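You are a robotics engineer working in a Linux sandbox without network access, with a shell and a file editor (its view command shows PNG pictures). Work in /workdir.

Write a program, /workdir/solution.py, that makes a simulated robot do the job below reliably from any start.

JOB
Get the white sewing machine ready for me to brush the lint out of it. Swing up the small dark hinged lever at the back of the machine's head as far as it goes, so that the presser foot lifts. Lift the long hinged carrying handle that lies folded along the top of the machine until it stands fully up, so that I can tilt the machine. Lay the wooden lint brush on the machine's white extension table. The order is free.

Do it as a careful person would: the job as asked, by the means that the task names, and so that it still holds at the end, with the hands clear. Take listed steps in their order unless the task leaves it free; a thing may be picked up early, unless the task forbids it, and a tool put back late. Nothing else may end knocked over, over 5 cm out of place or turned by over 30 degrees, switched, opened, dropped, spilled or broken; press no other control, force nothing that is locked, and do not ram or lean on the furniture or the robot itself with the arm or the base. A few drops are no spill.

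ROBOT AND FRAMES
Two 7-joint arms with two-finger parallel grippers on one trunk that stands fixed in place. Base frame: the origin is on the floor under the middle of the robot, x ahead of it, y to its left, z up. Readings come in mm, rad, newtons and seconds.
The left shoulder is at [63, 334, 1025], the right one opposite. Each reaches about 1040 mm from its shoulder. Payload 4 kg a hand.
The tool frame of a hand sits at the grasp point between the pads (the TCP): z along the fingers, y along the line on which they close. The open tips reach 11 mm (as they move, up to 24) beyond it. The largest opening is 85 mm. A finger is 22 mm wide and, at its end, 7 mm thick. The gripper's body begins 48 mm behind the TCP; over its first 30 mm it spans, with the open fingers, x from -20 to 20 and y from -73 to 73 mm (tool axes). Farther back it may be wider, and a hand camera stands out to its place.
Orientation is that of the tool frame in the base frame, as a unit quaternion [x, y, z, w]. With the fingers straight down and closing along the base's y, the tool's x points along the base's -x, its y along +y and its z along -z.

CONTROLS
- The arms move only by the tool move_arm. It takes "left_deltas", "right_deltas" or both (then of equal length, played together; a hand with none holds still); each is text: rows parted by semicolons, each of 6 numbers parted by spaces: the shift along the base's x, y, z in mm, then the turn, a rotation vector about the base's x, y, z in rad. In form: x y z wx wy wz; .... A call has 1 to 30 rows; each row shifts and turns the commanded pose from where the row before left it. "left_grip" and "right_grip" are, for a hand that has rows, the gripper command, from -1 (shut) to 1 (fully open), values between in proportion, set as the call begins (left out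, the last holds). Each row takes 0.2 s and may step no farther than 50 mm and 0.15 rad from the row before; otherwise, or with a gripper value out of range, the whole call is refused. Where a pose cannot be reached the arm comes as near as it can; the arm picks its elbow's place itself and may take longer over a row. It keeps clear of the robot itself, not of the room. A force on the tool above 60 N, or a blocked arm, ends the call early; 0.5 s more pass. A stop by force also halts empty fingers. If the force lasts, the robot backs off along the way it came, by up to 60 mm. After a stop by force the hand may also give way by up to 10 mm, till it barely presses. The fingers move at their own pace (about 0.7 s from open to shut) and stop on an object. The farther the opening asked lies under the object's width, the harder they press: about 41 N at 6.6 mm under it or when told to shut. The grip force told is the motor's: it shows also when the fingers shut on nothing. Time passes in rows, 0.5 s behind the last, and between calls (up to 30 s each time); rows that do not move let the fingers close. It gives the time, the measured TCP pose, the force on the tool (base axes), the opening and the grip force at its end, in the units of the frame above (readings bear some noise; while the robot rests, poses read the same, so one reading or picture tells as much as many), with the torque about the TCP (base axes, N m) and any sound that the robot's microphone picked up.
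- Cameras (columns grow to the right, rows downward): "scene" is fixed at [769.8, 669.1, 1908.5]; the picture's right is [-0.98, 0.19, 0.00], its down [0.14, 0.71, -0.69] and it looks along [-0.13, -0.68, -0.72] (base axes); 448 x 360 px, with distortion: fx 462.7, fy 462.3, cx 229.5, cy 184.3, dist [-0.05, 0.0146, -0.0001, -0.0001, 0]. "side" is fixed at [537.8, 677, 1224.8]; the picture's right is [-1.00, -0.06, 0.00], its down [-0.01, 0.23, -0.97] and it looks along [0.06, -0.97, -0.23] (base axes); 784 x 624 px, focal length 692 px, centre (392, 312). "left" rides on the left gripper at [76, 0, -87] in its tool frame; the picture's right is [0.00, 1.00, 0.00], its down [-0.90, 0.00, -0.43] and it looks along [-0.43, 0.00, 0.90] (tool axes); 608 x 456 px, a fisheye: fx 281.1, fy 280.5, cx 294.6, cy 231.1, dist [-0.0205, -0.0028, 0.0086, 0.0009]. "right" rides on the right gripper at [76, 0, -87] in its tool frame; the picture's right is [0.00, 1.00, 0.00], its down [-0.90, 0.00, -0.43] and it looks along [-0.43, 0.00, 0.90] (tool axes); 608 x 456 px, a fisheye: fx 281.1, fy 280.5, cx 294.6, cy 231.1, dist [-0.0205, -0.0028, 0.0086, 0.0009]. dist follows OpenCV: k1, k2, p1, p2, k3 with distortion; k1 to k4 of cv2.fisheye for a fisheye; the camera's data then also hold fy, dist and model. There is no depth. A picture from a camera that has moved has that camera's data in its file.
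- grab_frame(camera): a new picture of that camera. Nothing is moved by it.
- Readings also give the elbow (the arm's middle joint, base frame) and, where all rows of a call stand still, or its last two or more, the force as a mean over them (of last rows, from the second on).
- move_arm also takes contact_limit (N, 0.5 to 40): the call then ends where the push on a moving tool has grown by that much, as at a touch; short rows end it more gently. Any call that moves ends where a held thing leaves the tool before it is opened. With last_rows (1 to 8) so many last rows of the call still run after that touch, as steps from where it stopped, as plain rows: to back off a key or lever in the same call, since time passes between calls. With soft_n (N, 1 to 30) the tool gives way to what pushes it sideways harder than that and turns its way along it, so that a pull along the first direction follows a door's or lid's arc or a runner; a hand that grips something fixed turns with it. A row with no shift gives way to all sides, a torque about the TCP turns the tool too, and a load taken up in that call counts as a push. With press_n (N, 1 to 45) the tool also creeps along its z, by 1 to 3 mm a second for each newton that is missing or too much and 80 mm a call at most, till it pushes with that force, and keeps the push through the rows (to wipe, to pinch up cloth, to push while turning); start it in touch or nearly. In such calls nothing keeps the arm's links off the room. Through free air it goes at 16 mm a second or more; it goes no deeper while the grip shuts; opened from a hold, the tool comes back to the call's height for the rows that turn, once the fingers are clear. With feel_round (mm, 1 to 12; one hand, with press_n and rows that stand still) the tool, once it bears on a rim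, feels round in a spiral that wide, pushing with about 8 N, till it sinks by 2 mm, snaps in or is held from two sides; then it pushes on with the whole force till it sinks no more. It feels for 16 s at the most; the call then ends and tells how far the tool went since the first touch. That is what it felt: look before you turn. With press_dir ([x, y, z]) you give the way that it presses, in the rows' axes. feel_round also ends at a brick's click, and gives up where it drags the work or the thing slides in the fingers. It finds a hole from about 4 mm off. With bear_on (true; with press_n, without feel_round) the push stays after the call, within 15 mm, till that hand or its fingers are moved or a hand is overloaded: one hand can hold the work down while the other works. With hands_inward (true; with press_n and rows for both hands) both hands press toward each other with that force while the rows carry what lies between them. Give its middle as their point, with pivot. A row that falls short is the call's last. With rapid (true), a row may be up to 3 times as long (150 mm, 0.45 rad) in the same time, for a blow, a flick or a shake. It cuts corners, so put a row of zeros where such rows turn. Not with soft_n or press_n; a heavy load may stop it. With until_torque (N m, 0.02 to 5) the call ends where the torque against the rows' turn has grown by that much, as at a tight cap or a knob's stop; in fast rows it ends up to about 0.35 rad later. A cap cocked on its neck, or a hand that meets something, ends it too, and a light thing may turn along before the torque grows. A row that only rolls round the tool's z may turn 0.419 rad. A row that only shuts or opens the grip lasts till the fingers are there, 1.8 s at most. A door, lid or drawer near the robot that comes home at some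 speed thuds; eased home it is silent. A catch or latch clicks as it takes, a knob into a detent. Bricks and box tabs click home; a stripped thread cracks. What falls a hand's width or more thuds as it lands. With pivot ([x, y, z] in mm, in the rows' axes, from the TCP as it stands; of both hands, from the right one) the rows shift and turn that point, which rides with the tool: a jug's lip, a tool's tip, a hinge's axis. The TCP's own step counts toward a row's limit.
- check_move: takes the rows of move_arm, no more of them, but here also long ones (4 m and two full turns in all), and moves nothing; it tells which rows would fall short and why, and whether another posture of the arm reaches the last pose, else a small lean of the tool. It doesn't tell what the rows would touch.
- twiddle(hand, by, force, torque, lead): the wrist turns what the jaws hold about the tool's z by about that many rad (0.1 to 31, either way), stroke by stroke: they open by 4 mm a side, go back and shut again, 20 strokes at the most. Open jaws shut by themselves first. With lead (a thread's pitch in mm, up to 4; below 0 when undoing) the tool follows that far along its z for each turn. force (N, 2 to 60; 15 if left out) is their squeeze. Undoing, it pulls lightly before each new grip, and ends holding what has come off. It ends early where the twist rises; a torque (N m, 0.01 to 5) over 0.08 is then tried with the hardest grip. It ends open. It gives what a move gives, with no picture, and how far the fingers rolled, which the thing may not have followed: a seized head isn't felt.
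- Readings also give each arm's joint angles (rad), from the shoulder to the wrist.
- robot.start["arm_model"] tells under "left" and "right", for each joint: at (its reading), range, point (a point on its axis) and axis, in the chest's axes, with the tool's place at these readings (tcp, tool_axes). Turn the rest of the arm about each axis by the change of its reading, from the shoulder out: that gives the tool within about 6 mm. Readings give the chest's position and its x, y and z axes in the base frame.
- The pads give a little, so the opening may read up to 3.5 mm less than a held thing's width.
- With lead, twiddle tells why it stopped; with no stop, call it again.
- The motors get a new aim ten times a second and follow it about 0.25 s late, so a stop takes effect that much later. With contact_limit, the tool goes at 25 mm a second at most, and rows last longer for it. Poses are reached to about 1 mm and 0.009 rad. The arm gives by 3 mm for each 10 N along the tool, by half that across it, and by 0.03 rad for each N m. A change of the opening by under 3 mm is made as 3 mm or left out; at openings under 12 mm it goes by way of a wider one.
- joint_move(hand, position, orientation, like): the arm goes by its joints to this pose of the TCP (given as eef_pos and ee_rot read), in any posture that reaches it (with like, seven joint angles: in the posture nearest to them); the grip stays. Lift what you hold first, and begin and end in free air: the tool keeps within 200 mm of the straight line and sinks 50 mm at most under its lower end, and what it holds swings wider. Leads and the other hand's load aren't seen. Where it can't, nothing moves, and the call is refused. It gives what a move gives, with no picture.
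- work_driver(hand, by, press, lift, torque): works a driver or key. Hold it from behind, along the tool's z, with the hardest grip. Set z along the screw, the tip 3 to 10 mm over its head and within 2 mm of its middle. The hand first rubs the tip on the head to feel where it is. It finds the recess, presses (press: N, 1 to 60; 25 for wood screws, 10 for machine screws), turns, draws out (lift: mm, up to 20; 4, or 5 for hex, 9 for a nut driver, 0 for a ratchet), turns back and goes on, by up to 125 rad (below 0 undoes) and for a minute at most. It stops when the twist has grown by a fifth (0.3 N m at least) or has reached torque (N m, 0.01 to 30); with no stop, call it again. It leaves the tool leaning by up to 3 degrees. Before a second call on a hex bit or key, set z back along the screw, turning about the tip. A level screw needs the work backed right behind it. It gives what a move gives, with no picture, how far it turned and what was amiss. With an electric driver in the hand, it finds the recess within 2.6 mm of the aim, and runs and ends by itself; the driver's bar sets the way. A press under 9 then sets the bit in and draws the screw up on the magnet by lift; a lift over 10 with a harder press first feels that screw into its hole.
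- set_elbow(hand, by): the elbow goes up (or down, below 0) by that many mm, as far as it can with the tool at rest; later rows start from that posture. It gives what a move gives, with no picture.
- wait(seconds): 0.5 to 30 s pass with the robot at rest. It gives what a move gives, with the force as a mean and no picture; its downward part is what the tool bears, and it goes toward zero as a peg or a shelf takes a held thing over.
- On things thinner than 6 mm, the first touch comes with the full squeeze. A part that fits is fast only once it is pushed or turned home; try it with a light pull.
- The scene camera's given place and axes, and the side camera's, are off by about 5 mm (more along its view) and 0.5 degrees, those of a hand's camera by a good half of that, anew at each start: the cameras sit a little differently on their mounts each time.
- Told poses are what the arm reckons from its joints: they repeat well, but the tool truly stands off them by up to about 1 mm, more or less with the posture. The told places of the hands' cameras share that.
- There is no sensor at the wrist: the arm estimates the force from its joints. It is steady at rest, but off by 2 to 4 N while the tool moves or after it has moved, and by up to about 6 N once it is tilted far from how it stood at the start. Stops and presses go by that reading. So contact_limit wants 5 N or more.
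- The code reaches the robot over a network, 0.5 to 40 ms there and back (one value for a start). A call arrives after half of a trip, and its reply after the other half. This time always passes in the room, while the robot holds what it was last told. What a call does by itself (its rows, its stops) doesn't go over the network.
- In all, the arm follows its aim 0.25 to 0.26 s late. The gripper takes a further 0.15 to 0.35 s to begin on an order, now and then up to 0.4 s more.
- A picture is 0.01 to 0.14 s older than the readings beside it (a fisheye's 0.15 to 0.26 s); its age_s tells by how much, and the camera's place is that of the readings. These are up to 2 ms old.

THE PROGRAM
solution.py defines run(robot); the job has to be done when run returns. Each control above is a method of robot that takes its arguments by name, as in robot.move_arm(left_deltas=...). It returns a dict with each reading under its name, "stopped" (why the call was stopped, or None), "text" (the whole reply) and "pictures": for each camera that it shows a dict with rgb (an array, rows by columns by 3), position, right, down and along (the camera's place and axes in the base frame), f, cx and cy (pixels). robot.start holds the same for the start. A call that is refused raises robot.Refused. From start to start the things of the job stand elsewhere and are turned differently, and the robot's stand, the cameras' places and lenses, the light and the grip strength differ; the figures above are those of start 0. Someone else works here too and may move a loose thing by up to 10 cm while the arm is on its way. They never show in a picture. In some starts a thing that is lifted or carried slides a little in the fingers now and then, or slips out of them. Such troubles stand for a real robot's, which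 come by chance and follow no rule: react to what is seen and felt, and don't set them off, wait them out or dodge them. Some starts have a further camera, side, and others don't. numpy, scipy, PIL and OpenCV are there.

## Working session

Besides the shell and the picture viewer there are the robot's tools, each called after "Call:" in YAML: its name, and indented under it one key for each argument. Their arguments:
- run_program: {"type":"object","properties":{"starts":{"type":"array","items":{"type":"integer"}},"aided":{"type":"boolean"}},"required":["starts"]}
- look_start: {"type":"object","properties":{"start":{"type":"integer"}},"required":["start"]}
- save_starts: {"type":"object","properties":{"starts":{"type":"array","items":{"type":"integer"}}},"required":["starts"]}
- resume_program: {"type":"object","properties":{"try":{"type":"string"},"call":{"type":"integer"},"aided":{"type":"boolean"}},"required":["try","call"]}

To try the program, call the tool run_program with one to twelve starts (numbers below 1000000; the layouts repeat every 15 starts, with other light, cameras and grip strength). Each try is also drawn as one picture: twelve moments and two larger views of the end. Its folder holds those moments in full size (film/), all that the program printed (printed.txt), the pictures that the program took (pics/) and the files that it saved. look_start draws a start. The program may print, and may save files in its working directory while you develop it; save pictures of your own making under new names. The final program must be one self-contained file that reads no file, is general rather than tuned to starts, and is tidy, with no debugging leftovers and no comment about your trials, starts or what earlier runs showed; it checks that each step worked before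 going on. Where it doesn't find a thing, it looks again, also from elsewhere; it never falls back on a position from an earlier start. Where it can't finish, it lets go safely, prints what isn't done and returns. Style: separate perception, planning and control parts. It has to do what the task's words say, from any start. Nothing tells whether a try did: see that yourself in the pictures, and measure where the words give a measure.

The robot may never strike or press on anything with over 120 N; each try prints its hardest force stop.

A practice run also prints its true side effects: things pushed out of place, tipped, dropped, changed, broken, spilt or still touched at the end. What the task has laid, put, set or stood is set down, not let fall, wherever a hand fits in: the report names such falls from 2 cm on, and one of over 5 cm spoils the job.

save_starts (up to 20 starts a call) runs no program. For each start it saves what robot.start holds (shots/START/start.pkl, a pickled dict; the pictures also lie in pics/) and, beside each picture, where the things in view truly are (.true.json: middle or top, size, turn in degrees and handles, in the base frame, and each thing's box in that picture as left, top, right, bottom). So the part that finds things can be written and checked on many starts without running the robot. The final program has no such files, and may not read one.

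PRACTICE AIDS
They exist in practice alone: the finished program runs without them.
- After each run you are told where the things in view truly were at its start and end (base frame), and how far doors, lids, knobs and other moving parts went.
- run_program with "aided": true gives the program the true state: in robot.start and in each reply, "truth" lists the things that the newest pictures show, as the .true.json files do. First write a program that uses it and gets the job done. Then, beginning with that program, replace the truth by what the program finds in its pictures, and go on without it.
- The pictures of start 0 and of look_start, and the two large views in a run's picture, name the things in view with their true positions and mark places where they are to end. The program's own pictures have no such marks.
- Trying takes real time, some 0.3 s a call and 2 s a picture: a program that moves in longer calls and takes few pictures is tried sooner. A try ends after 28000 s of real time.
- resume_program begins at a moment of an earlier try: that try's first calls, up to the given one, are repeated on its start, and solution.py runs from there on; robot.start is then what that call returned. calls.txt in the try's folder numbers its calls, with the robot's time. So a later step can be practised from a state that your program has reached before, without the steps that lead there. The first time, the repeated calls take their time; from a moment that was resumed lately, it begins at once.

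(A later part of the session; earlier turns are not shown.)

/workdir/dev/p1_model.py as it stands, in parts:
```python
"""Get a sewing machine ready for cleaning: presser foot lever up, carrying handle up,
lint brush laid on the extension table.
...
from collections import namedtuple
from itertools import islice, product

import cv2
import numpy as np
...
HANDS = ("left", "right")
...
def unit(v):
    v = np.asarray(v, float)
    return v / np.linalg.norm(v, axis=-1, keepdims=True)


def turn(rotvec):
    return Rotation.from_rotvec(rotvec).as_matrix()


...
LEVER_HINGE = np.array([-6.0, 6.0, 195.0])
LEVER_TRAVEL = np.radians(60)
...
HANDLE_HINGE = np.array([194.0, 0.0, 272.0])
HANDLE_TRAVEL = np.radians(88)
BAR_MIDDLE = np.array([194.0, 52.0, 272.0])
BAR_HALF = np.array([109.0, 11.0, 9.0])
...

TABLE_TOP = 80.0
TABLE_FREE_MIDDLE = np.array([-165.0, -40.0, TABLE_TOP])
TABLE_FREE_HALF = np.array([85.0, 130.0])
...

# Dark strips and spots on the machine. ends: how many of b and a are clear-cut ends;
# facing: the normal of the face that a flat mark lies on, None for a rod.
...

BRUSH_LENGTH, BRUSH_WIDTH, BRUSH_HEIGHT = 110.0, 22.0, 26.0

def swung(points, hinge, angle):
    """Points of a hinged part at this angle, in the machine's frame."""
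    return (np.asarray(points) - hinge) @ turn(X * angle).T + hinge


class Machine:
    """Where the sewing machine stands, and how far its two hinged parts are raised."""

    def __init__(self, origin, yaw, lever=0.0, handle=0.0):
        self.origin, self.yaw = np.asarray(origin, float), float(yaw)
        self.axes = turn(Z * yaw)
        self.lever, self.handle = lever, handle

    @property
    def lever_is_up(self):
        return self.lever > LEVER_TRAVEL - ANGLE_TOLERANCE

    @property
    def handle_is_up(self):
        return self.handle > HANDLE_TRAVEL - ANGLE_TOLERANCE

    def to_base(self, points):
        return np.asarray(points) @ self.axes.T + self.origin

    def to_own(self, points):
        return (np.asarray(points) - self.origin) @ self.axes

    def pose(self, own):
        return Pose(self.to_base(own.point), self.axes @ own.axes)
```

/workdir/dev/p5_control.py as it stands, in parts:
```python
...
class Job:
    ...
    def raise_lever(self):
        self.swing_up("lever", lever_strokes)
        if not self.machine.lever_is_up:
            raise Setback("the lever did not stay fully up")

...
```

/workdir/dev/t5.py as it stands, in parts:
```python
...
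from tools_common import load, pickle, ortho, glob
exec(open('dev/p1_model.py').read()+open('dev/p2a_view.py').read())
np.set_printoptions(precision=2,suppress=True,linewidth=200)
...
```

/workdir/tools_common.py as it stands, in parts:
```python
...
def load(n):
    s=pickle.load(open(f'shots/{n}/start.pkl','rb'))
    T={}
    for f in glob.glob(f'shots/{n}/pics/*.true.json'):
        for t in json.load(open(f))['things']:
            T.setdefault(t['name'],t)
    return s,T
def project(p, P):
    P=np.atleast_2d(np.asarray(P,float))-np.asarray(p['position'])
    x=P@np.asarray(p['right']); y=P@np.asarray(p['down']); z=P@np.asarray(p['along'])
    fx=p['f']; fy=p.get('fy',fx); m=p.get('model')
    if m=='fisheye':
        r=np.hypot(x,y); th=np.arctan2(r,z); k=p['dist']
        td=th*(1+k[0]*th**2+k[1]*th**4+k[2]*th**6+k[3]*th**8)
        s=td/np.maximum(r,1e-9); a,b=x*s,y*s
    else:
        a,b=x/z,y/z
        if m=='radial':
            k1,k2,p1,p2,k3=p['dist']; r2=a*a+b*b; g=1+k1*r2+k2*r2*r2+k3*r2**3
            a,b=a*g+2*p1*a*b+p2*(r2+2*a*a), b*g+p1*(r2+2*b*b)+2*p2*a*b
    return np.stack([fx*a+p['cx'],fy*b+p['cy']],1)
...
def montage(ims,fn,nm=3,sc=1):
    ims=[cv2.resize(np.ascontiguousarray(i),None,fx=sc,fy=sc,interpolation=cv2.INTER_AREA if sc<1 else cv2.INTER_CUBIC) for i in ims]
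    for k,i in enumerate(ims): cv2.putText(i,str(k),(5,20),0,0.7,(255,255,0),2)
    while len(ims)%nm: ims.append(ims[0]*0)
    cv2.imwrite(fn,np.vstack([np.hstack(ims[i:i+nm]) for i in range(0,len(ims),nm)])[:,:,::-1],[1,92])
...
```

View /workdir/v/a.jpg

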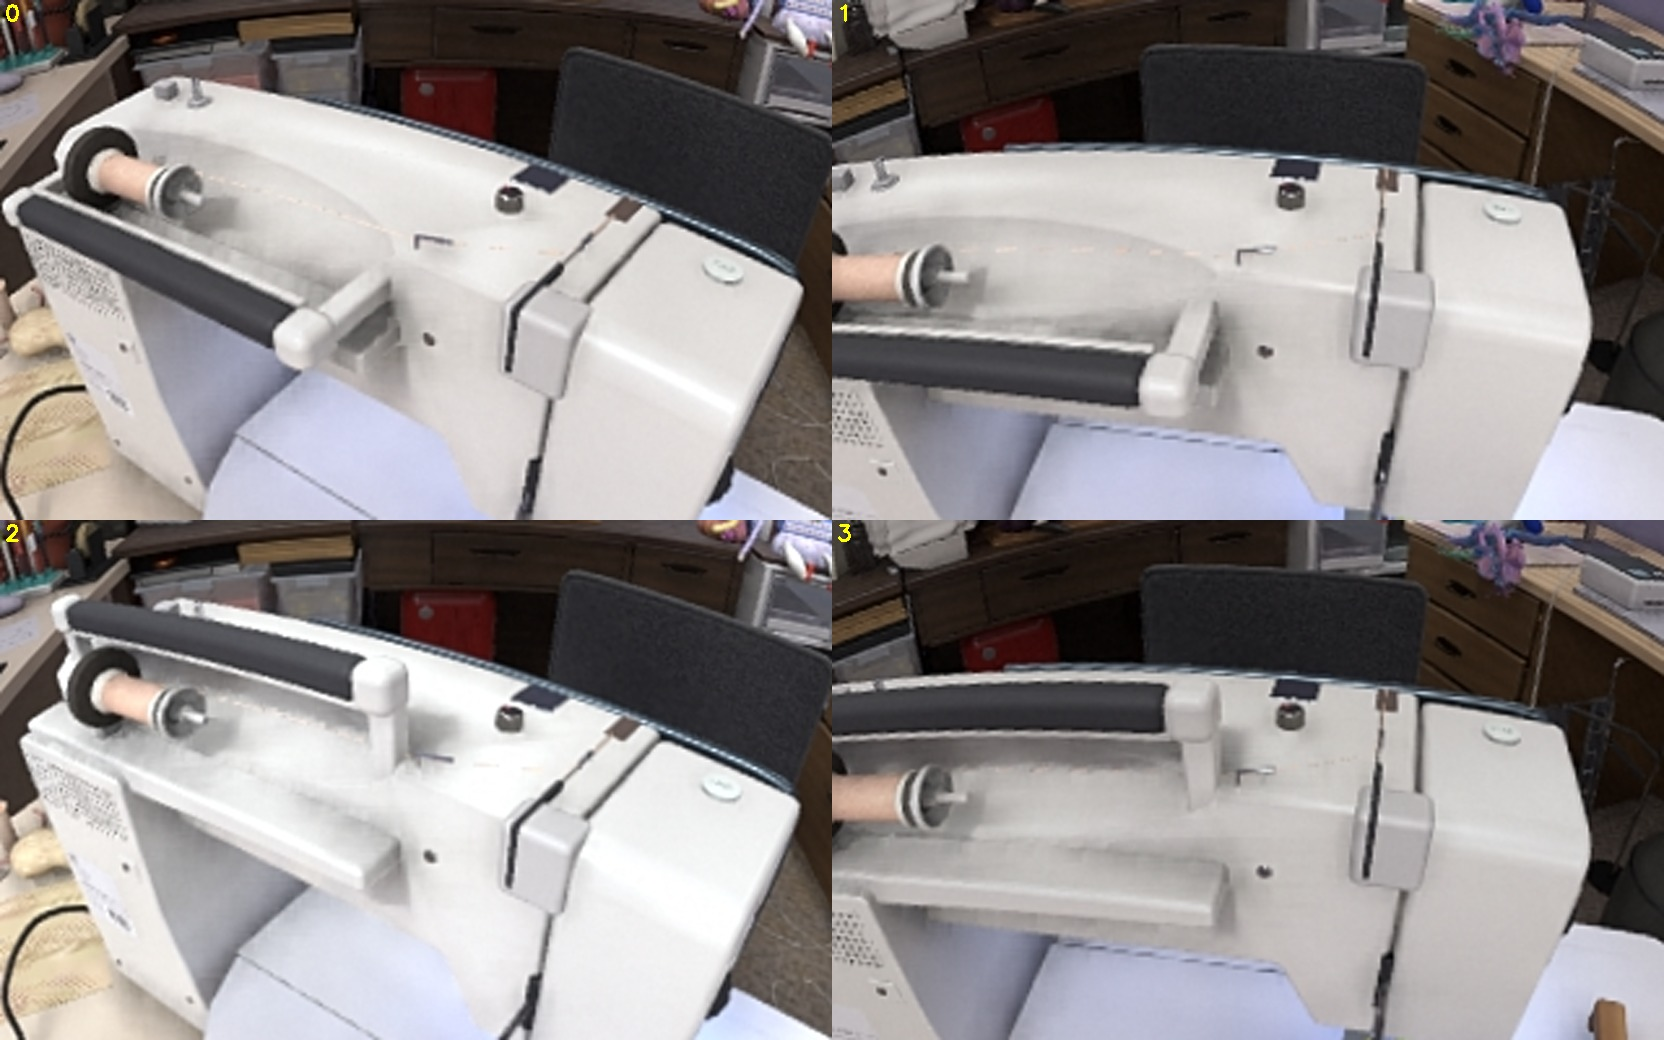

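```bash
cd /workdir && python - <<'EOF'
p=open('dev/p1_model.py').read()
a=p.index('# Dark strips and spots'); b=p.index('BRUSH_LENGTH, BRUSH_WIDTH')
p=p[:a]+'''# Dark strips and spots on the white machine, from a to b. ends: how many of b and a are
# clear-cut ends; bulge: how far such an end stands out toward the viewer.
Mark = namedtuple("Mark", "a b radius ends bulge", defaults=(0, 0.0))

BODY_MARKS = (
    Mark([-6.5, 8.5, 198], [-6.5, 8.5, 211], 2.6, 1),     # the lever's slot
    Mark([-6.5, 7, 217], [-6.5, 7, 240], 0.8),            # seam above it
    Mark([9.5, 13, 282], [9.5, 13, 260], 1.5, 1),         # take-up slot
    Mark([50.5, 7, 249], [50.5, 7, 255], 3, 2),           # screw beside the handle
    Mark([246, 44, 172], [246, 44, 178], 3, 2),           # screw in the pillar
    Mark([49, -50, 291], [49, -50, 297], 5.5),            # thread tension knob
    Mark([-58, -25, 80], [-58, -2, 80], 1.2),             # gap at the end of the bed
    Mark([60, 3, 80], [170, 3, 80], 0.5),                 # seam along the bed
)
LEVER_MARKS = (
    Mark([-6, 17.5, 168], [-5.8, 19.5, 158], 2.6),
    Mark([-5.6, 21, 155], [-5.2, 30, 142], 2.6),
    Mark([-5.1, 32, 140], [-5, 35.5, 124], 2.6, 1),
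)
HANDLE_MARKS = (Mark([86, 52, 272], [304, 52, 272], 9.5, 2, 8),)

'''+p[b:]
open('dev/p1_model.py','w').write(p)
EOF
cat > dev/p2a_view.py <<'EOF'
# ======================================================================================
# Perception
# ======================================================================================

class View:
    """One picture with its camera."""

    def __init__(self, picture):
        self.rgb = np.asarray(picture["rgb"], np.float32)
        self.position = np.array(picture["position"], float)
        self.axes = np.array([picture["right"], picture["down"], picture["along"]], float)
        self.focal = np.array([picture["f"], picture.get("fy", picture["f"])])
        self.centre = np.array([picture["cx"], picture["cy"]])
        self.fisheye = picture.get("model") == "fisheye"
        self.lens = np.array(picture.get("dist", np.zeros(5)), float)
        self._shades = {}

    def pixels(self, points):
        """Where base-frame points lie in the picture; far outside it if they cannot be seen."""
        x, y, z = np.moveaxis((points - self.position) @ self.axes.T, -1, 0)
        radius = np.maximum(np.hypot(x, y), 1e-9)
        angle = np.arctan2(radius, z)
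        if self.fisheye:
            scale = angle * np.polyval([*self.lens[::-1], 1], angle ** 2) / radius
            u, v = x * scale, y * scale
        else:
            k1, k2, p1, p2, k3 = self.lens
            x, y = x / np.maximum(z, 1), y / np.maximum(z, 1)
            r2 = x * x + y * y
            scale = np.polyval([k3, k2, k1, 1], r2)
            u = x * scale + 2 * p1 * x * y + p2 * (r2 + 2 * x * x)
            v = y * scale + 2 * p2 * x * y + p1 * (r2 + 2 * y * y)
        pixels = np.stack([u, v], -1) * self.focal + self.centre
        return np.where(angle[..., None] < 1.05, pixels, -1e4)

    def frames(self, pixels):
        return ((pixels > 3) & (pixels < np.array(self.rgb.shape[1::-1]) - 4)).all(-1)

    def shade(self, pixels, slack=0):
        """Log brightness of the darkest spot within slack pixels; its steps defy the exposure."""
        if slack not in self._shades:
            disc = cv2.getStructuringElement(cv2.MORPH_ELLIPSE, (2 * slack + 1,) * 2)
            grey = cv2.GaussianBlur(self.rgb.mean(2), (0, 0), 0.6)
            self._shades[slack] = np.log(cv2.erode(grey, disc) + 40)
        return map_coordinates(self._shades[slack], [pixels[..., 1], pixels[..., 0]],
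                               order=1, mode="nearest")

    def pixel_size(self, points):
        return np.linalg.norm(points - self.position, axis=-1) / self.focal[0]


def level_grid(height, cell):
    """Points of a level plane over the robot's reach; columns run along x, rows along y."""
    x, y = np.meshgrid(np.arange(100, 1400, cell), np.arange(-1000, 1000, cell))
    return np.dstack([x, y, np.full(x.shape, height)])


# ----- matching dark marks

# Points on borders from dark to light: the way to the light side, and the dark side's half width.
Edges = namedtuple("Edges", "points outward depth")


def joined(parts):
    return Edges(*(np.concatenate(field) for field in zip(*parts)))


def mark_edges(mark, a, b, eye):
    """The borders of a mark whose ends lie at a and b, as they are seen from eye."""
    axis, count = unit(b - a), int(np.clip(np.linalg.norm(np.subtract(mark.b, mark.a)) / 5, 1, 8))
    middles = a + np.outer((np.arange(count) + 0.5) / count, b - a)
    side = unit(np.cross(axis, a - eye))
    ends = np.array([b, a])[:mark.ends] + mark.bulge * np.cross(axis, side)
    points = np.vstack([middles + mark.radius * side, middles - mark.radius * side, ends])
    outward = np.vstack([side] * count + [-side] * count + [axis, -axis][:mark.ends])
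    return Edges(points, outward, np.full(len(points), mark.radius))


def machine_edges(machine, eye, parts=("body", "lever", "handle")):
    layout = {"body": (BODY_MARKS, np.zeros(3), 0.0),
              "lever": (LEVER_MARKS, LEVER_HINGE, machine.lever),
              "handle": (HANDLE_MARKS, HANDLE_HINGE, machine.handle)}
    return joined([mark_edges(mark, *machine.to_base(swung([mark.a, mark.b], hinge, angle)), eye)
                   for marks, hinge, angle in map(layout.get, parts) for mark in marks])


def contrast(view, edges, slack):
    """How well the picture shows edges, give or take slack pixels, from -1 to 1. Takes batches."""
    size = view.pixel_size(edges.points)[..., None]
    light = view.pixels(edges.points + edges.outward * size * (2 * slack + 1))
    dark = view.pixels(edges.points - edges.outward * np.minimum(size, edges.depth[:, None]))
    step = np.clip((view.shade(light, slack) - view.shade(dark, slack)) / 0.3, -1, 1)
    return (step * (view.frames(light) & view.frames(dark))).mean(-1)


def snap(view, edges, reach):
    """The nearest clear step to lighter for each edge: its pixel, its normal, and if it is there."""
    pixels = view.pixels(edges.points)
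    normals = unit(view.pixels(edges.points + 0.2 * edges.outward) - pixels + 1e-9)
    offsets = np.arange(-reach, reach + 0.01, 0.125)
    lines = pixels[:, None] + offsets[:, None] * normals[:, None]
    lighter, darker = (np.exp(view.shade(lines + way * normals[:, None])) for way in (0.5, -0.5))
    rise = (lighter - darker) / lighter.max(1, keepdims=True)
    best = (rise * np.exp(-0.5 * (offsets / reach) ** 2)).argmax(1)
    rows = np.arange(len(best))
    found = view.frames(pixels) & (np.abs(offsets[best]) < reach) & (rise[rows, best] > 0.035)
    return lines[rows, best], normals, found


def agreement(view, edges):
    """The share of the edges in the picture's frame that show just where they should."""
    framed = view.frames(view.pixels(edges.points))
    return snap(view, edges, 2.0)[2].sum() / max(framed.sum(), 10)


EOF
cat > dev/data.py <<'EOF'
import sys,time,glob,pickle,re; sys.path[:0]=['.']
from tools_common import load, montage
import numpy as np
ORIG={n:np.array(load(n)[1]['carrying handle']['pivot'])-[190,0,272] for n in range(15)}
def shots(pat):
    for d in sorted(glob.glob('runs/'+pat)):
        n=int(d.split('start')[1])
        for i,s in enumerate(pickle.load(open(d+'/shots.pkl','rb'))):
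            s['id']=f'{d[5:]}:{i}'; s['n']=n; s['origin']=ORIG[n%15]; yield s
EOF
cat > dev/cal.py <<'EOF'
exec(open('dev/data.py').read()+open('dev/p1_model.py').read()+open('dev/p2a_view.py').read())
np.set_printoptions(precision=1,suppress=True,linewidth=200)
V=[]
for s in list(shots('005*'))+list(shots('006*')):
    if s['cam'] in HANDS and any(k in s['who'] for k in('survey','_tour','swing_up')):
        t=s['truth']; m=Machine(s['origin'],0,np.radians(t['presser foot lever']['now']),np.radians(t['carrying handle']['now']))
        v=View(s); V.append((s,v,m,(s['n'],s['cam']),v.position.copy(),v.axes.copy()))
cams=sorted({x[3] for x in V}); print(len(V),cams)
M0=BODY_MARKS+LEVER_MARKS+HANDLE_MARKS; nb=len(BODY_MARKS); nl=len(LEVER_MARKS)
def setp(x):
    global BODY_MARKS,LEVER_MARKS,HANDLE_MARKS
    d=x[:8*len(M0)].reshape(-1,8)
    M=[Mark(np.add(m.a,e[:3]-e[3:6]),np.add(m.b,e[:3]+e[3:6]),m.radius+e[6],m.ends,m.bulge+e[7]*(m.bulge>0)) for m,e in zip(M0,d)]
    C=x[8*len(M0):].reshape(-1,6)
    for s,v,m,c,p,a in V:
        e=C[cams.index(c)]; v.position=p+e[:3]@a; v.axes=turn(e[3:]/1000)@a
    return M,C
def edges(M,v,m):
    out=[]
    Rl,Rh=turn(X*m.lever),turn(X*m.handle)
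    for i,(k,k0) in enumerate(zip(M,M0)):
        P=np.array([k.a,k.b])
        if i>=nb+nl: P=(P-HANDLE_HINGE)@Rh.T+HANDLE_HINGE
        elif i>=nb: P=(P-LEVER_HINGE)@Rl.T+LEVER_HINGE
        out.append(mark_edges(k._replace(a=k0.a,b=k0.b),*m.to_base(P),v.position))
    return joined(out),np.concatenate([[i]*len(o.points) for i,o in enumerate(out)])
sp=np.concatenate([np.tile([3,3,3,.7,.7,.7,1,2],len(M0)),np.tile([1.7,1.7,2.5,4,4,4],len(cams))]); x=np.zeros(len(sp))
for reach in (6,5,4,3,2.5,2):
    M,C=setp(x); T=[snap(v,edges(M,v,m)[0],reach) for s,v,m,*_ in V]
    def raw(x):
        M,C=setp(x)
        return np.concatenate([((v.pixels(edges(M,v,m)[0].points)-t)*n).sum(1)*f for (s,v,m,*_),(t,n,f) in zip(V,T)])
    r=raw(x)
    if reach in (6,3): 
        F=np.concatenate([t[2] for t in T]); T=[(t,n,v.frames(t)) for (t,n,f),(s,v,*_) in zip(T,V)]; r0=raw(x)
        J=np.array([(raw(x+.01*e)-r0)/.01 for e in np.eye(len(x))]).T; J[np.abs(J).max(1)>20]=0
    else: F=np.concatenate([t[2] for t in T])
    d=np.zeros(len(x))
    for _ in range(8):
        w=F/np.hypot(1,3*(r+J@d)/reach)**2/.7
        d=np.linalg.lstsq(np.vstack([J*w[:,None],np.diag(1/sp)]),-np.append(r*w,x/sp),rcond=None)[0]
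    x+=d; print(reach,F.mean(),np.sqrt(np.mean((r+J@d)[F]**2)))
M,C=setp(x); ids=np.concatenate([edges(M,v,m)[1] for s,v,m,*_ in V]); rr=r+J@d
for i,k in enumerate(M): print(k.a,k.b,'r %.1f b %.1f found %.2f rms %.2f'%(k.radius,k.bulge,F[ids==i].mean(),rr[F&(ids==i)].std()))
print(C,C.mean(0),C.std(0))
EOF
time python dev/cal.py
```

```text
52 [(1, 'left'), (1, 'right'), (3, 'left'), (6, 'left'), (7, 'right'), (10, 'left'), (10, 'right'), (14, 'left'), (14, 'right')]
6 0.8854606931530008 1.2409674524832608
5 0.9180050718512257 0.716231710551323
4 0.9188503803888419 0.6304707004953064
3 0.9175824175824175 0.5456943652954044
2.5 0.911876584953508 0.4847188606542603
2 0.9068047337278107 0.42110587796240045
[ -7.2   9.7 199.8] [ -6.7   8.4 212.6] r 2.8 b 0.0 found 0.96 rms 0.39
[ -8.2   8.1 215.5] [ -8.2   7.8 238.5] r 1.3 b 0.0 found 0.95 rms 0.43
[  8.4  14.5 283.5] [  8.5  14.4 261.7] r 1.3 b 0.0 found 0.87 rms 0.35
[ 49.3   8.5 249.5] [ 50.1   8.6 255.5] r 2.1 b 0.0 found 0.99 rms 0.48
[253.2  45.3 172.7] [253.7  44.8 178.4] r 1.9 b 0.0 found 0.98 rms 0.43
[ 48.7 -50.  290.7] [ 48.5 -50.1 296.6] r 6.0 b 0.0 found 0.80 rms 0.33
[-58.  -24.2  78.9] [-58.   -1.2  78.9] r 1.8 b 0.0 found 0.87 rms 0.30
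[60.9  5.9 79.4] [170.8   6.   80. ] r 1.6 b 0.0 found 0.87 rms 0.34
[ -6.9  18.3 168.7] [ -6.9  19.8 158.6] r 2.1 b 0.0 found 0.92 rms 0.34
[ -6.8  20.9 154. ] [ -6.3  30.1 141.1] r 2.4 b 0.0 found 0.91 rms 0.29
[ -5.8  32.3 137.2] [ -4.4  37.2 121.6] r 2.6 b 0.0 found 0.89 rms 0.32
[ 86.   51.9 271.4] [301.1  52.  271.6] r 9.7 b 7.5 found 0.92 rms 0.59
[[-1.2  0.  -1.2  3.1  2.  -0.9]
 [ 2.6  1.9 -3.7 -1.4 -2.3  5.6]
 [-2.  -0.3  0.9  1.4 -6.  -0.7]
 [-2.3  0.4  3.2  2.  -1.9 -5.7]
 [ 0.6 -1.6 -3.3  2.7 -8.1  2.3]
 [ 1.1 -1.2  2.2  8.4 -4.5 -1.5]
 [-0.8  2.  -4.9  4.6  0.3 -0.4]
 [ 1.6 -0.5  2.   6.9 -0.8  2.1]
 [-0.4  0.8  1.5  6.9  2.2  3. ]] [-0.1  0.2 -0.4  3.8 -2.1  0.4] [1.6 1.2 2.8 3.  3.3 3.1]
real	0m20.417s
user	0m22.150s
sys	0m0.593s
```

```bash
cd /workdir && python - <<'EOF'
p=open('dev/p1_model.py').read()
a=p.index('BODY_MARKS = ('); b=p.index('BRUSH_LENGTH, BRUSH_WIDTH')
p=p[:a]+'''BODY_MARKS = (
    Mark([-7, 9, 200], [-7, 9, 212.6], 2.8, 1),             # the lever's slot
    Mark([-8.2, 8, 216], [-8.2, 8, 239], 1.2),              # seam above it
    Mark([8.5, 14.5, 283], [8.5, 14.5, 261.7], 1.3, 1),     # take-up slot
    Mark([49.7, 8.5, 249.5], [49.7, 8.5, 255.5], 2.1, 2),   # screw beside the handle
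    Mark([254, 45, 172.6], [254, 45, 178.4], 2, 2),         # screw in the pillar
    Mark([48.7, -50, 290.7], [48.7, -50, 296.6], 6),        # thread tension knob
    Mark([-58, -22, 79], [-58, 1, 79], 1.7),                # gap at the end of the bed
    Mark([50, 6, 79.7], [160, 6, 79.7], 1.4),               # seam along the bed
)
LEVER_MARKS = (
    Mark([-6.9, 18.3, 169], [-6.9, 19.8, 158.6], 2.1),
    Mark([-6.8, 20.9, 154], [-6.3, 30.1, 141], 2.4),
    Mark([-5.8, 32.3, 137], [-4.4, 37.2, 121.6], 2.6, 1),
)
HANDLE_MARKS = (Mark([86, 52, 271.5], [301, 52, 271.5], 9.7, 2, 7.5),)

'''+p[b:]
open('dev/p1_model.py','w').write(p)
EOF
cat >> dev/cal.py <<'EOF'
k=0; G={}
for s,v,m,*_ in V:
    n=len(edges(M,v,m)[1]); e=np.where(F,rr,np.nan)[k:k+n]; k+=n
    G.setdefault((round(np.degrees(m.handle)),tuple(int(a) for a in np.round(m.to_own(v.position)/50)*50)),[]).append(e[-18:])
import warnings; warnings.simplefilter('ignore')
for g in sorted(G): print(g,len(G[g]),np.nanmean(G[g],0))
EOF
python dev/cal.py | grep -v '^ \['
```

```text
52 [(1, 'left'), (1, 'right'), (3, 'left'), (6, 'left'), (7, 'right'), (10, 'left'), (10, 'right'), (14, 'left'), (14, 'right')]
6 0.9093406593406593 1.064987815888996
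5 0.9222316145393068 0.7185128817029508
4 0.9237109044801353 0.6243026550407118
3 0.9203296703296703 0.5317347793779639
2.5 0.915257819103973 0.47620528211854185
2 0.9110312764158918 0.4177538491983417
[ -7.    9.7 200.3] [ -6.6   8.4 212.6] r 2.8 b 0.0 found 0.96 rms 0.41
[ -8.1   8.2 215.2] [ -8.1   7.9 238.2] r 1.3 b 0.0 found 0.95 rms 0.41
[  8.5  14.5 282.9] [  8.6  14.3 261.6] r 1.3 b 0.0 found 0.87 rms 0.34
[ 49.4   8.4 249.4] [ 50.2   8.6 255.4] r 2.1 b 0.0 found 0.99 rms 0.49
[253.6  45.1 172.5] [254.1  44.6 178.2] r 1.9 b 0.0 found 0.98 rms 0.41
[ 48.7 -49.9 290. ] [ 48.5 -50.1 295.9] r 6.0 b 0.0 found 0.78 rms 0.32
[-57.8 -20.7  78.7] [-57.8   2.3  78.8] r 1.8 b 0.0 found 0.87 rms 0.28
[49.8  5.9 79.5] [159.9   6.1  79.9] r 1.6 b 0.0 found 0.90 rms 0.37
[ -6.7  18.2 169.4] [ -6.8  19.7 159.1] r 2.1 b 0.0 found 0.92 rms 0.34
[ -6.7  21.2 153.5] [ -6.   30.5 140.5] r 2.4 b 0.0 found 0.90 rms 0.28
[ -5.5  32.3 136.9] [ -4.3  37.3 121.6] r 2.6 b 0.0 found 0.89 rms 0.34
[ 85.9  51.9 271.3] [300.   52.  271.6] r 9.7 b 7.9 found 0.92 rms 0.57
[[-1.1  0.1 -0.9  2.7  2.4 -1.4]
(0, (-150, 100, 250)) 2 [ 0.9  nan  0.8  0.4  0.4  0.   0.4  0.2  1.8  0.5  nan -1.2  1.1  0.8  1.2  1.   0.   nan]
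(0, (-150, 150, 450)) 4 [-0.1 -0.1 -0.2 -0.1 -0.1  0.   0.4  nan -0.  -0.1  0.1 -0.1  0.2  0.2  0.1  0.   0.2 -0.2]
(0, (-100, 100, 250)) 4 [ 0.8 -1.3  1.1  0.4  0.2  0.   0.1  0.2  nan  0.6  nan -1.6  1.2  1.   1.   1.  -0.3  nan]
(0, (-100, 150, 300)) 2 [-0.1 -0.1  0.1  0.1  0.1  0.2  0.4 -0.3  0.2  0.8  0.7  0.6  0.7  0.6  0.9  1.   0.   1.8]
(0, (-100, 200, 450)) 8 [-0.2 -0.4 -0.3 -0.2 -0.2 -0.2 -0.1 -0.  -0.3 -0.2 -0.2 -0.3 -0.1 -0.2 -0.  -0.2  0.2 -0.1]
(0, (-100, 250, 400)) 2 [-0.3 -0.2 -0.3  0.   0.  -0.5 -0.5 -0.   0.   0.1  0.3  0.1  0.   0.3  0.1  0.  -0.3  0.8]
(0, (0, 250, 250)) 1 [-0.1  0.3 -0.3  0.1  0.4  0.7  0.2 -0.3  nan  nan  nan  nan  0.2 -0.6  1.9  1.6  1.2 -0.6]
(0, (0, 250, 450)) 4 [-0.2 -0.1 -0.2 -0.3 -0.1 -0.2  0.1  0.  -0.6 -0.6 -0.5 -0.5 -0.5 -0.4 -0.2 -0.7  0.   0.2]
(0, (50, 250, 250)) 5 [ 1.2  1.1  0.9  0.9  1.   0.5  0.4  0.2  1.2  1.4  1.2  1.3  0.6 -1.3  1.2  1.4  0.2 -0. ]
(88, (-150, 150, 450)) 4 [ 0.2  0.   0.2  0.3  0.2  0.2  0.2 -0.2  0.1  0.1  0.   0.   0.2 -0.3  0.1  0.  -0.2  0.7]
(88, (-100, 200, 450)) 8 [-0.  -0.1  0.1  0.1 -0.   0.1 -0.1 -0.1  0.2  0.2  0.2 -0.1 -0.2 -0.8  nan -0.6  0.1 -0.1]
(88, (-100, 250, 400)) 2 [ 0.4  0.2  0.1  0.3  0.  -0.   0.1  0.3  0.2  0.2  nan  0.5  0.4 -0.3  nan -1.6 -0.1 -0.3]
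(88, (0, 250, 450)) 4 [-0.  -0.1 -0.3 -0.  -0.2 -0.1 -0.2 -0.1 -0.  -0.1  0.   0.   0.2 -0.  -0.  -0.1  0.2 -0.4]
(88, (50, 0, 500)) 2 [ 1.8  1.9  1.2  1.9  1.3 -1.1  1.6  nan  0.3  0.5  0.2  0.2  0.6  0.3  0.   0.2 -0.4  0.4]
```

```bash
cd /workdir && cat > dev/p2b_machine.py <<'EOF'
# ----- the machine

def best_placing(machine, view, parts, span, step, slack):
    """The machine shifted within span, and turned a little, to where its marks show best."""
    shifts = np.array(list(product(*(np.arange(-half, half + 0.1, step) for half in span))))
    options = []
    for twist in np.arange(-2, 3) * step / 200:
        edges = machine_edges(machine.changed(yaw=twist), view.position, parts)
        scores = contrast(view, edges._replace(points=edges.points + shifts[:, None]), slack)
        options.append((scores.max(), machine.changed(*shifts[scores.argmax()], yaw=twist)))
    return max(options, key=itemgetter(0))[1]


def best_angle(machine, view, part, travel):
    """The machine with this hinged part at the angle at which it shows best."""
    options = [machine.changed(**{part: angle - getattr(machine, part)})
               for angle in np.linspace(0, travel, 60)]
    return max(options, key=lambda m: contrast(view, machine_edges(m, view.position, [part]), 1))


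def fitted(machine, view, **spreads):
    """The machine with its marks drawn onto the picture's edges, changed by about the spreads."""
    def changed(values):
        return machine.changed(**{name: value * spread
                                  for value, (name, spread) in zip(values, spreads.items())})

    def misfit(values, reach, targets, normals, found):
        pixels = view.pixels(machine_edges(changed(values), view.position).points)
        across = ((pixels - targets) * normals).sum(1)[found]
        return np.append(across / np.hypot(1, 3 * across / reach), values)

    best = np.zeros(len(spreads))
    for reach in (4.0, 3.0, 2.0):
        matches = snap(view, machine_edges(changed(best), view.position), reach)
        best = least_squares(misfit, best, max_nfev=12, args=(reach, *matches)).x
    return changed(best)


def likeness(machine, view, *parts):
    return agreement(view, machine_edges(machine, view.position, parts))


def dark_bars(view, height, cell=4.0):
    """Middle and yaw of the few things at this height that look most like the handle's bar."""
    points = level_grid(height, cell)
    pixels = view.pixels(points)
    framed = view.frames(pixels)
    shade = view.shade(pixels)
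    half = int(BAR_HALF[0] / cell) + 3

    def mean_along(yaw, aside):
        line = np.linspace([-BAR_HALF[0], aside, 0], [BAR_HALF[0], aside, 0], 60) @ turn(Z * yaw).T
        kernel = np.zeros((2 * half + 1,) * 2, np.float32)
        np.add.at(kernel, tuple(np.rint(line[:, 1::-1] / cell + half).astype(int).T), 1 / len(line))
        return cv2.filter2D(shade, -1, kernel)

    yaws = np.radians(np.arange(0, 180, 3))
    scores = np.array([np.minimum(mean_along(yaw, -18), mean_along(yaw, 18)) - mean_along(yaw, 0)
                       for yaw in yaws])
    best = scores.max(0) * framed
    for _ in range(6):
        row, column = np.unravel_index(best.argmax(), best.shape)
        yield points[row, column], yaws[scores[:, row, column].argmax()]
        cv2.circle(best, (int(column), int(row)), int(60 / cell), 0, -1)


def find_machine(view):
    """The machine's rough place from any view of its back, found by the dark bar; or None."""
    options = []
    for handle in (0.0, HANDLE_TRAVEL):
        bar = swung(BAR_MIDDLE, HANDLE_HINGE, handle)
        for (middle, yaw), flip in product(dark_bars(view, USUAL_DESK_HEIGHT + bar[2]), (0, np.pi)):
            machine = Machine(middle - turn(Z * (yaw - flip)) @ bar, yaw - flip, handle=handle)
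            if machine.to_own(view.position)[1] > 0:
                machine = best_placing(machine, view, ["body", "handle"], (24, 24, 0), 3.0, 1)
                score = min(contrast(view, machine_edges(machine, view.position, [part]), 1)
                            for part in ("body", "handle"))
                options.append((score, machine))
    DEBUG[:] = options
    score, machine = max(options, key=itemgetter(0), default=(0, None))
    return machine if score > 0.3 else None


def read_machine(machine, view):
    """The machine's place and both angles from a close view of its back; or None."""
    machine = best_placing(machine, view, ["body"], (48, 48, 24), 6.0, 3)
    machine = best_placing(machine, view, ["body"], (10, 10, 10), 2.0, 1)
    machine = best_angle(machine, view, "lever", LEVER_TRAVEL)
    machine = best_angle(machine, view, "handle", HANDLE_TRAVEL)
    machine = fitted(machine, view, x=8, y=8, z=8, yaw=0.04, lever=0.2, handle=0.2)
    DEBUG[:] = [likeness(machine, view, part) for part in PARTS]
    return machine if min(likeness(machine, view, part) for part in PARTS) > 0.6 else None


def align_machine(machine, view):
    """The machine's place made more exact by a view from very close; None if it is not there."""
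    machine = best_placing(machine, view, PARTS, (9, 9, 9), 1.5, 1)
    machine = fitted(machine, view, x=4, y=4, z=4, yaw=0.02)
    DEBUG[:] = [likeness(machine, view, *PARTS)]
    return machine if likeness(machine, view, *PARTS) > 0.5 else None


EOF
python - <<'EOF'
p=open('/workdir/dev/p1_model.py').read()
p=p.replace('''    @property
    def lever_is_up''','''    def changed(self, x=0.0, y=0.0, z=0.0, yaw=0.0, lever=0.0, handle=0.0):
        return Machine(self.origin + [x, y, z], self.yaw + yaw,
                       self.lever + lever, self.handle + handle)

    @property
    def lever_is_up''')
p=p.replace("from itertools import islice, product\n","from itertools import islice, product\nfrom operator import itemgetter\n")
p=p.replace("TABLE_TOP = 80.0\n","USUAL_DESK_HEIGHT = 750.0\nTABLE_TOP = 80.0\n")
p=p.replace("BODY_MARKS = (",'PARTS = ("body", "lever", "handle")\nBODY_MARKS = (')
open('/workdir/dev/p1_model.py','w').write(p)
p=open('/workdir/dev/p2a_view.py').read()
p=p.replace('parts=("body", "lever", "handle")','parts=PARTS')
open('/workdir/dev/p2a_view.py','w').write(p)
EOF
cat > dev/t7.py <<'EOF'
DEBUG=[]
exec(''.join(open(f'dev/{f}.py').read() for f in 'data p1_model p2a_view p2b_machine'.split()))
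np.set_printoptions(precision=2,suppress=True,linewidth=200)
rng=np.random.default_rng(0); E={}
def err(a,m): return np.append(a.origin-m.origin,np.degrees([a.yaw-m.yaw,a.lever-m.lever,a.handle-m.handle]))
t0=time.time()
for s in list(shots('005*'))+list(shots('006*')):
    t=s['truth']; m=Machine(s['origin'],0,np.radians(t['presser foot lever']['now']),np.radians(t['carrying handle']['now'])); v=View(s)
    if s['cam'] not in HANDS: continue
    if any(k in s['who'] for k in('survey','_tour')) and s['id']>'006':
        a=read_machine(m.changed(*rng.uniform(-1,1,6)*[40,40,15,.05,1,1]),v); k='survey%d'%(m.handle>1)
    elif 'swing_up' in s['who'] and (s['id']>'006' or s['id'][-1] in '13'):
        a=align_machine(m.changed(*rng.normal(0,1,6)*[3,3,3,.006,.01,.01]),v); k='align%d'%(m.lever>.5)
    else: continue
    if a is None or np.abs(err(a,m)).max()>7: print(s['id'],k,a and err(a,m),DEBUG)
    else: E.setdefault(k,[]).append(np.append(err(a,m),DEBUG))
for k,e in E.items(): print(k,len(e),'\n mean',np.mean(e,0),'\n sd',np.std(e,0),'\n min',np.min(e,0),'\n max',np.max(e,0))
print(time.time()-t0)
EOF
python dev/t7.py
cat > dev/t8.py <<'EOF'
DEBUG=[]
exec(''.join(open(f'dev/{f}.py').read() for f in 'data p1_model p2a_view p2b_machine'.split()))
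np.set_printoptions(precision=0,suppress=True,linewidth=200)
import os
for n in sorted(map(int,os.listdir('shots')))[int(sys.argv[2]):int(sys.argv[3])]:
    s,T=load(n); o=ORIG[n%15]; out=f'{n}'
    for c in sys.argv[1].split(','):
        if c not in s['pictures']: continue
        t=time.time(); a=find_machine(View(s['pictures'][c]))
        good=[sc for sc,m in DEBUG if np.linalg.norm(m.origin-o)<55 and m.handle==0]; bad=[sc for sc,m in DEBUG if not(np.linalg.norm(m.origin-o)<55 and m.handle==0)]
        out+=' | %s %s %s good %.2f bad %.2f %.1fs'%(c,a and (a.origin-o)[:2],a and round(np.degrees(a.yaw),1),max(good,default=-1),max(bad,default=-1),time.time()-t)
    print(out)
EOF
python dev/t8.py scene 0 20
```

```text
006_start14:16 survey1 [  1.44  -0.87   2.92   0.17 -31.81  -0.85] [np.float64(1.0), np.float64(1.0), np.float64(1.0)]
align0 6 
 mean [ 0.65  0.49  0.81  0.07 -0.1   0.18  0.96] 
 sd [2.41 0.65 1.9  0.17 0.64 0.7  0.02] 
 min [-2.6  -0.56 -2.31 -0.26 -1.16 -0.73  0.93] 
 max [4.68 1.21 2.9  0.26 0.84 1.12 0.97]
align1 6 
 mean [ 1.43 -1.   -0.6  -0.02  0.04 -0.22  0.65] 
 sd [1.84 3.49 2.25 0.14 0.61 0.47 0.04] 
 min [-0.57 -6.93 -4.4  -0.29 -0.68 -0.84  0.6 ] 
 max [4.71 3.59 3.03 0.14 0.91 0.42 0.71]
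survey0 16 
 mean [ 0.75 -0.06  2.2   0.18  0.31 -0.11  0.99  1.    0.99] 
 sd [1.59 0.69 1.36 0.17 0.79 0.64 0.02 0.   0.02] 
 min [-1.83 -1.26 -0.36 -0.12 -1.29 -0.8   0.93  1.    0.94] 
 max [2.75 1.04 3.7  0.34 1.52 1.23 1.   1.   1.  ]
survey1 15 
 mean [ 0.5  -0.29  2.2   0.14 -0.84 -0.18  0.99  1.    0.94] 
 sd [1.62 1.03 1.11 0.19 0.75 0.52 0.02 0.   0.05] 
 min [-1.68 -3.14  0.15 -0.25 -2.69 -1.23  0.93  1.    0.89] 
 max [2.73 1.04 3.36 0.38 0.16 0.77 1.   1.   1.  ]
27.78253984451294
0 | scene [ -0. -18.] 1.3 good 0.73 bad 0.39 3.9s
1 | scene [ -3. -14.] 4.3 good 0.58 bad 0.39 3.9s
2 | scene [ -8. -12.] 0.9 good 0.43 bad 0.27 3.8s
3 | scene [  6. -17.] 0.9 good 0.77 bad 0.23 3.9s
4 | scene [ -2. -20.] 1.3 good 0.69 bad 0.28 4.0s
5 | scene [-4.  1.] 0.0 good 0.52 bad 0.30 3.9s
6 | scene [-8. -1.] 1.3 good 0.45 bad 0.24 4.1s
7 | scene [ 7. -2.] 0.0 good 0.60 bad 0.25 4.1s
8 | scene None None good -1.00 bad 0.22 4.3s
9 | scene [ 5. -7.] 1.3 good 0.63 bad 0.47 3.9s
10 | scene [1. 2.] 1.3 good 0.72 bad 0.30 4.0s
11 | scene [10. -8.] 1.3 good 0.60 bad 0.24 4.0s
12 | scene [7. 3.] 0.9 good 0.78 bad 0.35 3.9s
13 | scene [ -3. -16.] 4.3 good 0.58 bad 0.32 4.0s
14 | scene [ 3. -4.] 0.9 good 0.60 bad 0.03 4.1s
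15 | scene None None good -1.00 bad 0.30 4.1s
16 | scene [ 9. -1.] 1.3 good 0.66 bad 0.59 3.8s
17 | scene [2. 0.] 0.9 good 0.40 bad 0.11 3.6s
18 | scene [11. -2.] 1.3 good 0.67 bad 0.20 3.8s
19 | scene [-9.  1.] 0.9 good 0.63 bad 0.37 4.2s
```

```bash
cd /workdir && sed -i 's/self.centre = np.array(\[picture\["cx"\], picture\["cy"\]\])/self.centre = np.array([picture["cx"], picture["cy"]]) - 0.5/' dev/p2a_view.py && python dev/cal.py | sed -n '6,18p;27p' && cat > dev/t6.py <<'EOF'
DEBUG=[]
exec(''.join(open(f'dev/{f}.py').read() for f in 'data p1_model p2a_view p2b_machine'.split()))
ims=[]
for n in (8,15,16):
    s,T=load(n); v=View(s['pictures']['scene']); im=s['pictures']['scene']['rgb'].copy()
    for k,(p,y) in enumerate(dark_bars(v,1022)):
        d=turn(Z*y)@X*109; a,b=v.pixels(np.array([p-d,p+d])).astype(int); cv2.line(im,a,b,(255,0,0),1); cv2.putText(im,str(k),a,0,.4,(0,255,0))
    ims.append(im)
montage(ims,'v/a.jpg',3,1.2)
EOF
python dev/t6.py
```

```text
2.5 0.9163144547759933 0.4831263560289162
2 0.9106086221470837 0.420833072253955
[ -7.    9.7 200.3] [ -6.6   8.4 212.6] r 2.8 b 0.0 found 0.96 rms 0.40
[ -8.1   8.3 215.2] [ -8.1   7.9 238.2] r 1.3 b 0.0 found 0.95 rms 0.42
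[  8.5  14.5 282.9] [  8.6  14.4 261.7] r 1.3 b 0.0 found 0.87 rms 0.34
[ 49.4   8.5 249.4] [ 50.2   8.5 255.4] r 2.1 b 0.0 found 0.99 rms 0.48
[253.6  45.1 172.5] [254.1  44.6 178.2] r 1.9 b 0.0 found 0.98 rms 0.41
[ 48.7 -50.  290. ] [ 48.5 -50.2 295.9] r 6.0 b 0.0 found 0.78 rms 0.34
[-57.9 -21.3  78.9] [-57.8   1.7  78.7] r 1.8 b 0.0 found 0.87 rms 0.29
[50.   5.9 79.6] [160.    6.1  80.1] r 1.6 b 0.0 found 0.89 rms 0.37
[ -6.7  18.2 169.6] [ -6.8  19.7 159.2] r 2.1 b 0.0 found 0.92 rms 0.36
[ -6.7  21.2 153.5] [ -6.1  30.5 140.6] r 2.4 b 0.0 found 0.90 rms 0.28
[ -5.6  32.3 136.9] [ -4.2  37.3 121.6] r 2.6 b 0.0 found 0.89 rms 0.32
 [ 1.4 -0.6  2.3  5.3  0.7  1.6]
```

View /workdir/v/a.jpg

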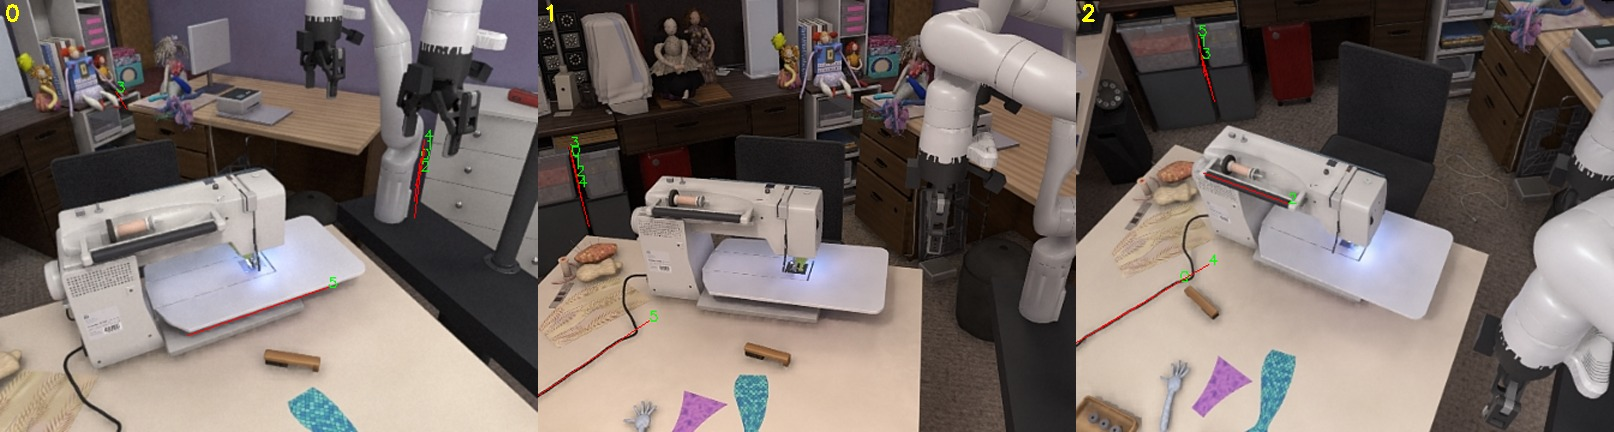

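```bash
cd /workdir && python - <<'EOF'
p=open('dev/p2b_machine.py').read()
a=p.index('def dark_bars'); b=p.index('def read_machine')
p=p[:a]+'''def dark_bars(view, height):
    """Middle and yaw of the few things at this height that look most like the handle's bar."""
    def darkness(points, yaw, alongs):
        axis = turn(Z * yaw) @ X
        side = unit(np.cross(axis, points - view.position))[:, None]
        line = points[:, None] + np.outer(alongs, axis)
        shades = [view.shade(view.pixels(line + aside * side)) for aside in (-15, 15, -4, 4)]
        return np.clip(np.minimum(*shades[:2]) - np.maximum(*shades[2:]), 0, 0.6).mean(1)

    points = level_grid(height, 4.0)
    points = points[view.frames(view.pixels(points))]
    yaws = np.radians(np.arange(0, 180, 3))
    points = points[np.max([darkness(points, yaw, [0]) for yaw in yaws[::15]], axis=0) > 0.3]
    scores = np.array([darkness(points, yaw, np.linspace(-100, 100, 9)) for yaw in yaws])
    for _ in range(4):
        if scores.max(initial=0) > 0.25:
            row, column = np.unravel_index(scores.argmax(), scores.shape)
            yield points[column], yaws[row]
            scores[:, np.linalg.norm(points - points[column], axis=1) < 100] = 0


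def find_machine(view):
    """The machine's rough place from any view of its back, found by the dark bar; or None."""
    options, parts = [], ("body", "handle")
    for handle in (0.0, HANDLE_TRAVEL):
        bar = swung(BAR_MIDDLE, HANDLE_HINGE, handle)
        for (middle, yaw), flip in product(dark_bars(view, USUAL_DESK_HEIGHT + bar[2]), (0, np.pi)):
            machine = Machine(middle - turn(Z * (yaw - flip)) @ bar, yaw - flip, handle=handle)
            if machine.to_own(view.position)[1] > 0:
                machine = best_placing(machine, view, parts, (18, 18, 0), 2.0, 1)
                machine = fitted(machine, view, x=8, y=8, yaw=0.04)
                score = min(contrast(view, machine_edges(machine, view.position, [part]), 1)
                            for part in parts)
                options.append((score, machine))
    DEBUG[:] = options
    score, machine = max(options, key=itemgetter(0), default=(0, None))
    return machine if score > 0.3 else None


'''+p[b:]
a=p.index('def align_machine')
p=p[:a]+'''def still_stands(machine, view):
    """Whether a view from very close shows the machine where it is believed to be."""
    machine = best_placing(machine, view, PARTS, (6, 6, 6), 1.5, 1)
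    DEBUG[:] = [likeness(machine, view, *PARTS)]
    return likeness(machine, view, *PARTS) > 0.45


'''
open('dev/p2b_machine.py','w').write(p)
EOF
python dev/t8.py scene,left,right,side 0 20
```

```text
0 | scene [ -3. -14.] -0.2 good 0.75 bad 0.35 2.2s | left None None good -1.00 bad 0.30 1.1s | right None None good -1.00 bad 0.14 1.9s | side None None good -1.00 bad 0.29 4.9s
1 | scene [-2. -1.] 0.1 good 0.71 bad 0.25 2.4s | left None None good -1.00 bad 0.29 1.6s | right None None good -1.00 bad 0.08 1.1s | side None None good -1.00 bad 0.16 4.9s
2 | scene [ -6. -10.] 0.4 good 0.45 bad 0.19 2.8s | left None None good -1.00 bad 0.16 1.3s | right None None good -1.00 bad -1.00 0.6s | side None None good -1.00 bad 0.30 4.5s
3 | scene [  6. -14.] 0.6 good 0.77 bad 0.16 2.8s | left [ 26. 512.] 42.2 good -1.00 bad 0.40 3.0s | right None None good -1.00 bad -1.00 0.7s | side [-5.  3.] -0.5 good 0.71 bad 0.26 3.4s
4 | scene [ -4. -16.] 0.1 good 0.70 bad 0.19 2.8s | left [133. 654.] 42.8 good -1.00 bad 0.37 2.2s | right None None good -1.00 bad -1.00 0.6s | side [0. 1.] 0.1 good 0.53 bad 0.27 3.0s
5 | scene [-4.  3.] -0.3 good 0.52 bad 0.09 1.6s | left None None good -1.00 bad 0.14 1.8s | right None None good -1.00 bad -1.00 0.5s | side [-3. -0.] -0.5 good 0.77 bad 0.39 4.3s
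6 | scene [-7.  2.] 0.3 good 0.47 bad 0.17 2.0s | left [ 36. 534.] 44.8 good -1.00 bad 0.30 3.4s | right None None good -1.00 bad -1.00 0.6s | side None None good -1.00 bad 0.24 4.6s
7 | scene [ 8. -1.] -0.2 good 0.61 bad 0.13 2.3s | left None None good 0.21 bad 0.26 2.4s | right None None good -1.00 bad -1.00 0.6s | side [ -1. -22.] 1.2 good 0.72 bad 0.23 3.4s
8 | scene [  0. -11.] 0.6 good 0.64 bad 0.24 3.0s | left None None good -1.00 bad 0.28 1.0s | right [ 70. 181.] 44.2 good -1.00 bad 0.36 2.5s | side None None good -1.00 bad 0.28 5.0s
9 | scene [ 5. -7.] 0.5 good 0.64 bad 0.41 2.6s | left None None good -1.00 bad 0.28 1.9s | right None None good -1.00 bad -1.00 0.6s | side [4. 2.] -0.6 good 0.60 bad 0.21 3.3s
10 | scene [-1.  5.] 0.2 good 0.73 bad 0.24 2.4s | left [-81. 475.] 41.0 good -1.00 bad 0.34 1.7s | right None None good -1.00 bad 0.11 1.0s | side [ 802. -232.] 140.4 good -1.00 bad 0.43 5.1s
11 | scene [ 9. -2.] 0.2 good 0.61 bad 0.17 1.9s | left [-42. 668.] 40.9 good -1.00 bad 0.31 2.2s | right None None good -1.00 bad -1.00 0.6s | side [ 13. -28.] -2.3 good 0.59 bad 0.31 4.0s
12 | scene [5. 5.] 0.5 good 0.78 bad 0.28 2.2s | left None None good -1.00 bad 0.24 3.2s | right None None good -1.00 bad -1.00 0.5s | side [ 5. 10.] 0.3 good 0.77 bad 0.27 2.9s
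13 | scene [-2. -5.] 0.2 good 0.73 bad 0.11 2.1s | left [ 77. 575.] 38.2 good -1.00 bad 0.31 2.6s | right None None good -1.00 bad 0.12 1.4s | side None None good -1.00 bad 0.29 4.2s
14 | scene [ 4. -3.] 0.2 good 0.62 bad 0.16 2.0s | left [159. 506.] 40.8 good -1.00 bad 0.37 2.8s | right None None good -1.00 bad 0.17 1.4s | side None None good -1.00 bad 0.21 4.2s
15 | scene [-10.   2.] 0.6 good 0.72 bad 0.26 3.6s | left [-68. 543.] 39.9 good -1.00 bad 0.31 1.7s | right None None good -1.00 bad 0.26 1.9s | side [7. 6.] 0.4 good 0.68 bad 0.16 2.8s
16 | scene [ 7. -2.] 0.5 good 0.69 bad 0.21 2.9s | left [-181.  531.] 41.6 good -1.00 bad 0.34 2.0s | right None None good -1.00 bad 0.24 1.3s | side [-4.  4.] 0.4 good 0.63 bad 0.35 3.9s
17 | scene [0. 4.] 0.0 good 0.38 bad 0.12 2.3s | left [ 47. 451.] 40.0 good 0.26 bad 0.30 2.2s | right None None good -1.00 bad -1.00 0.6s | side None None good -1.00 bad 0.21 4.4s
18 | scene [10.  2.] -0.1 good 0.67 bad 0.20 2.5s | left [ 66. 491.] 43.1 good 0.15 bad 0.31 3.3s | right None None good -1.00 bad 0.25 1.3s | side [ 532. -128.] 130.4 good -1.00 bad 0.32 4.9s
19 | scene [-10.   3.] 0.1 good 0.63 bad 0.16 2.4s | left [119. 614.] 43.8 good -1.00 bad 0.34 3.0s | right None None good -1.00 bad -1.00 0.6s | side [-4. -2.] -0.2 good 0.62 bad 0.24 3.0s
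```

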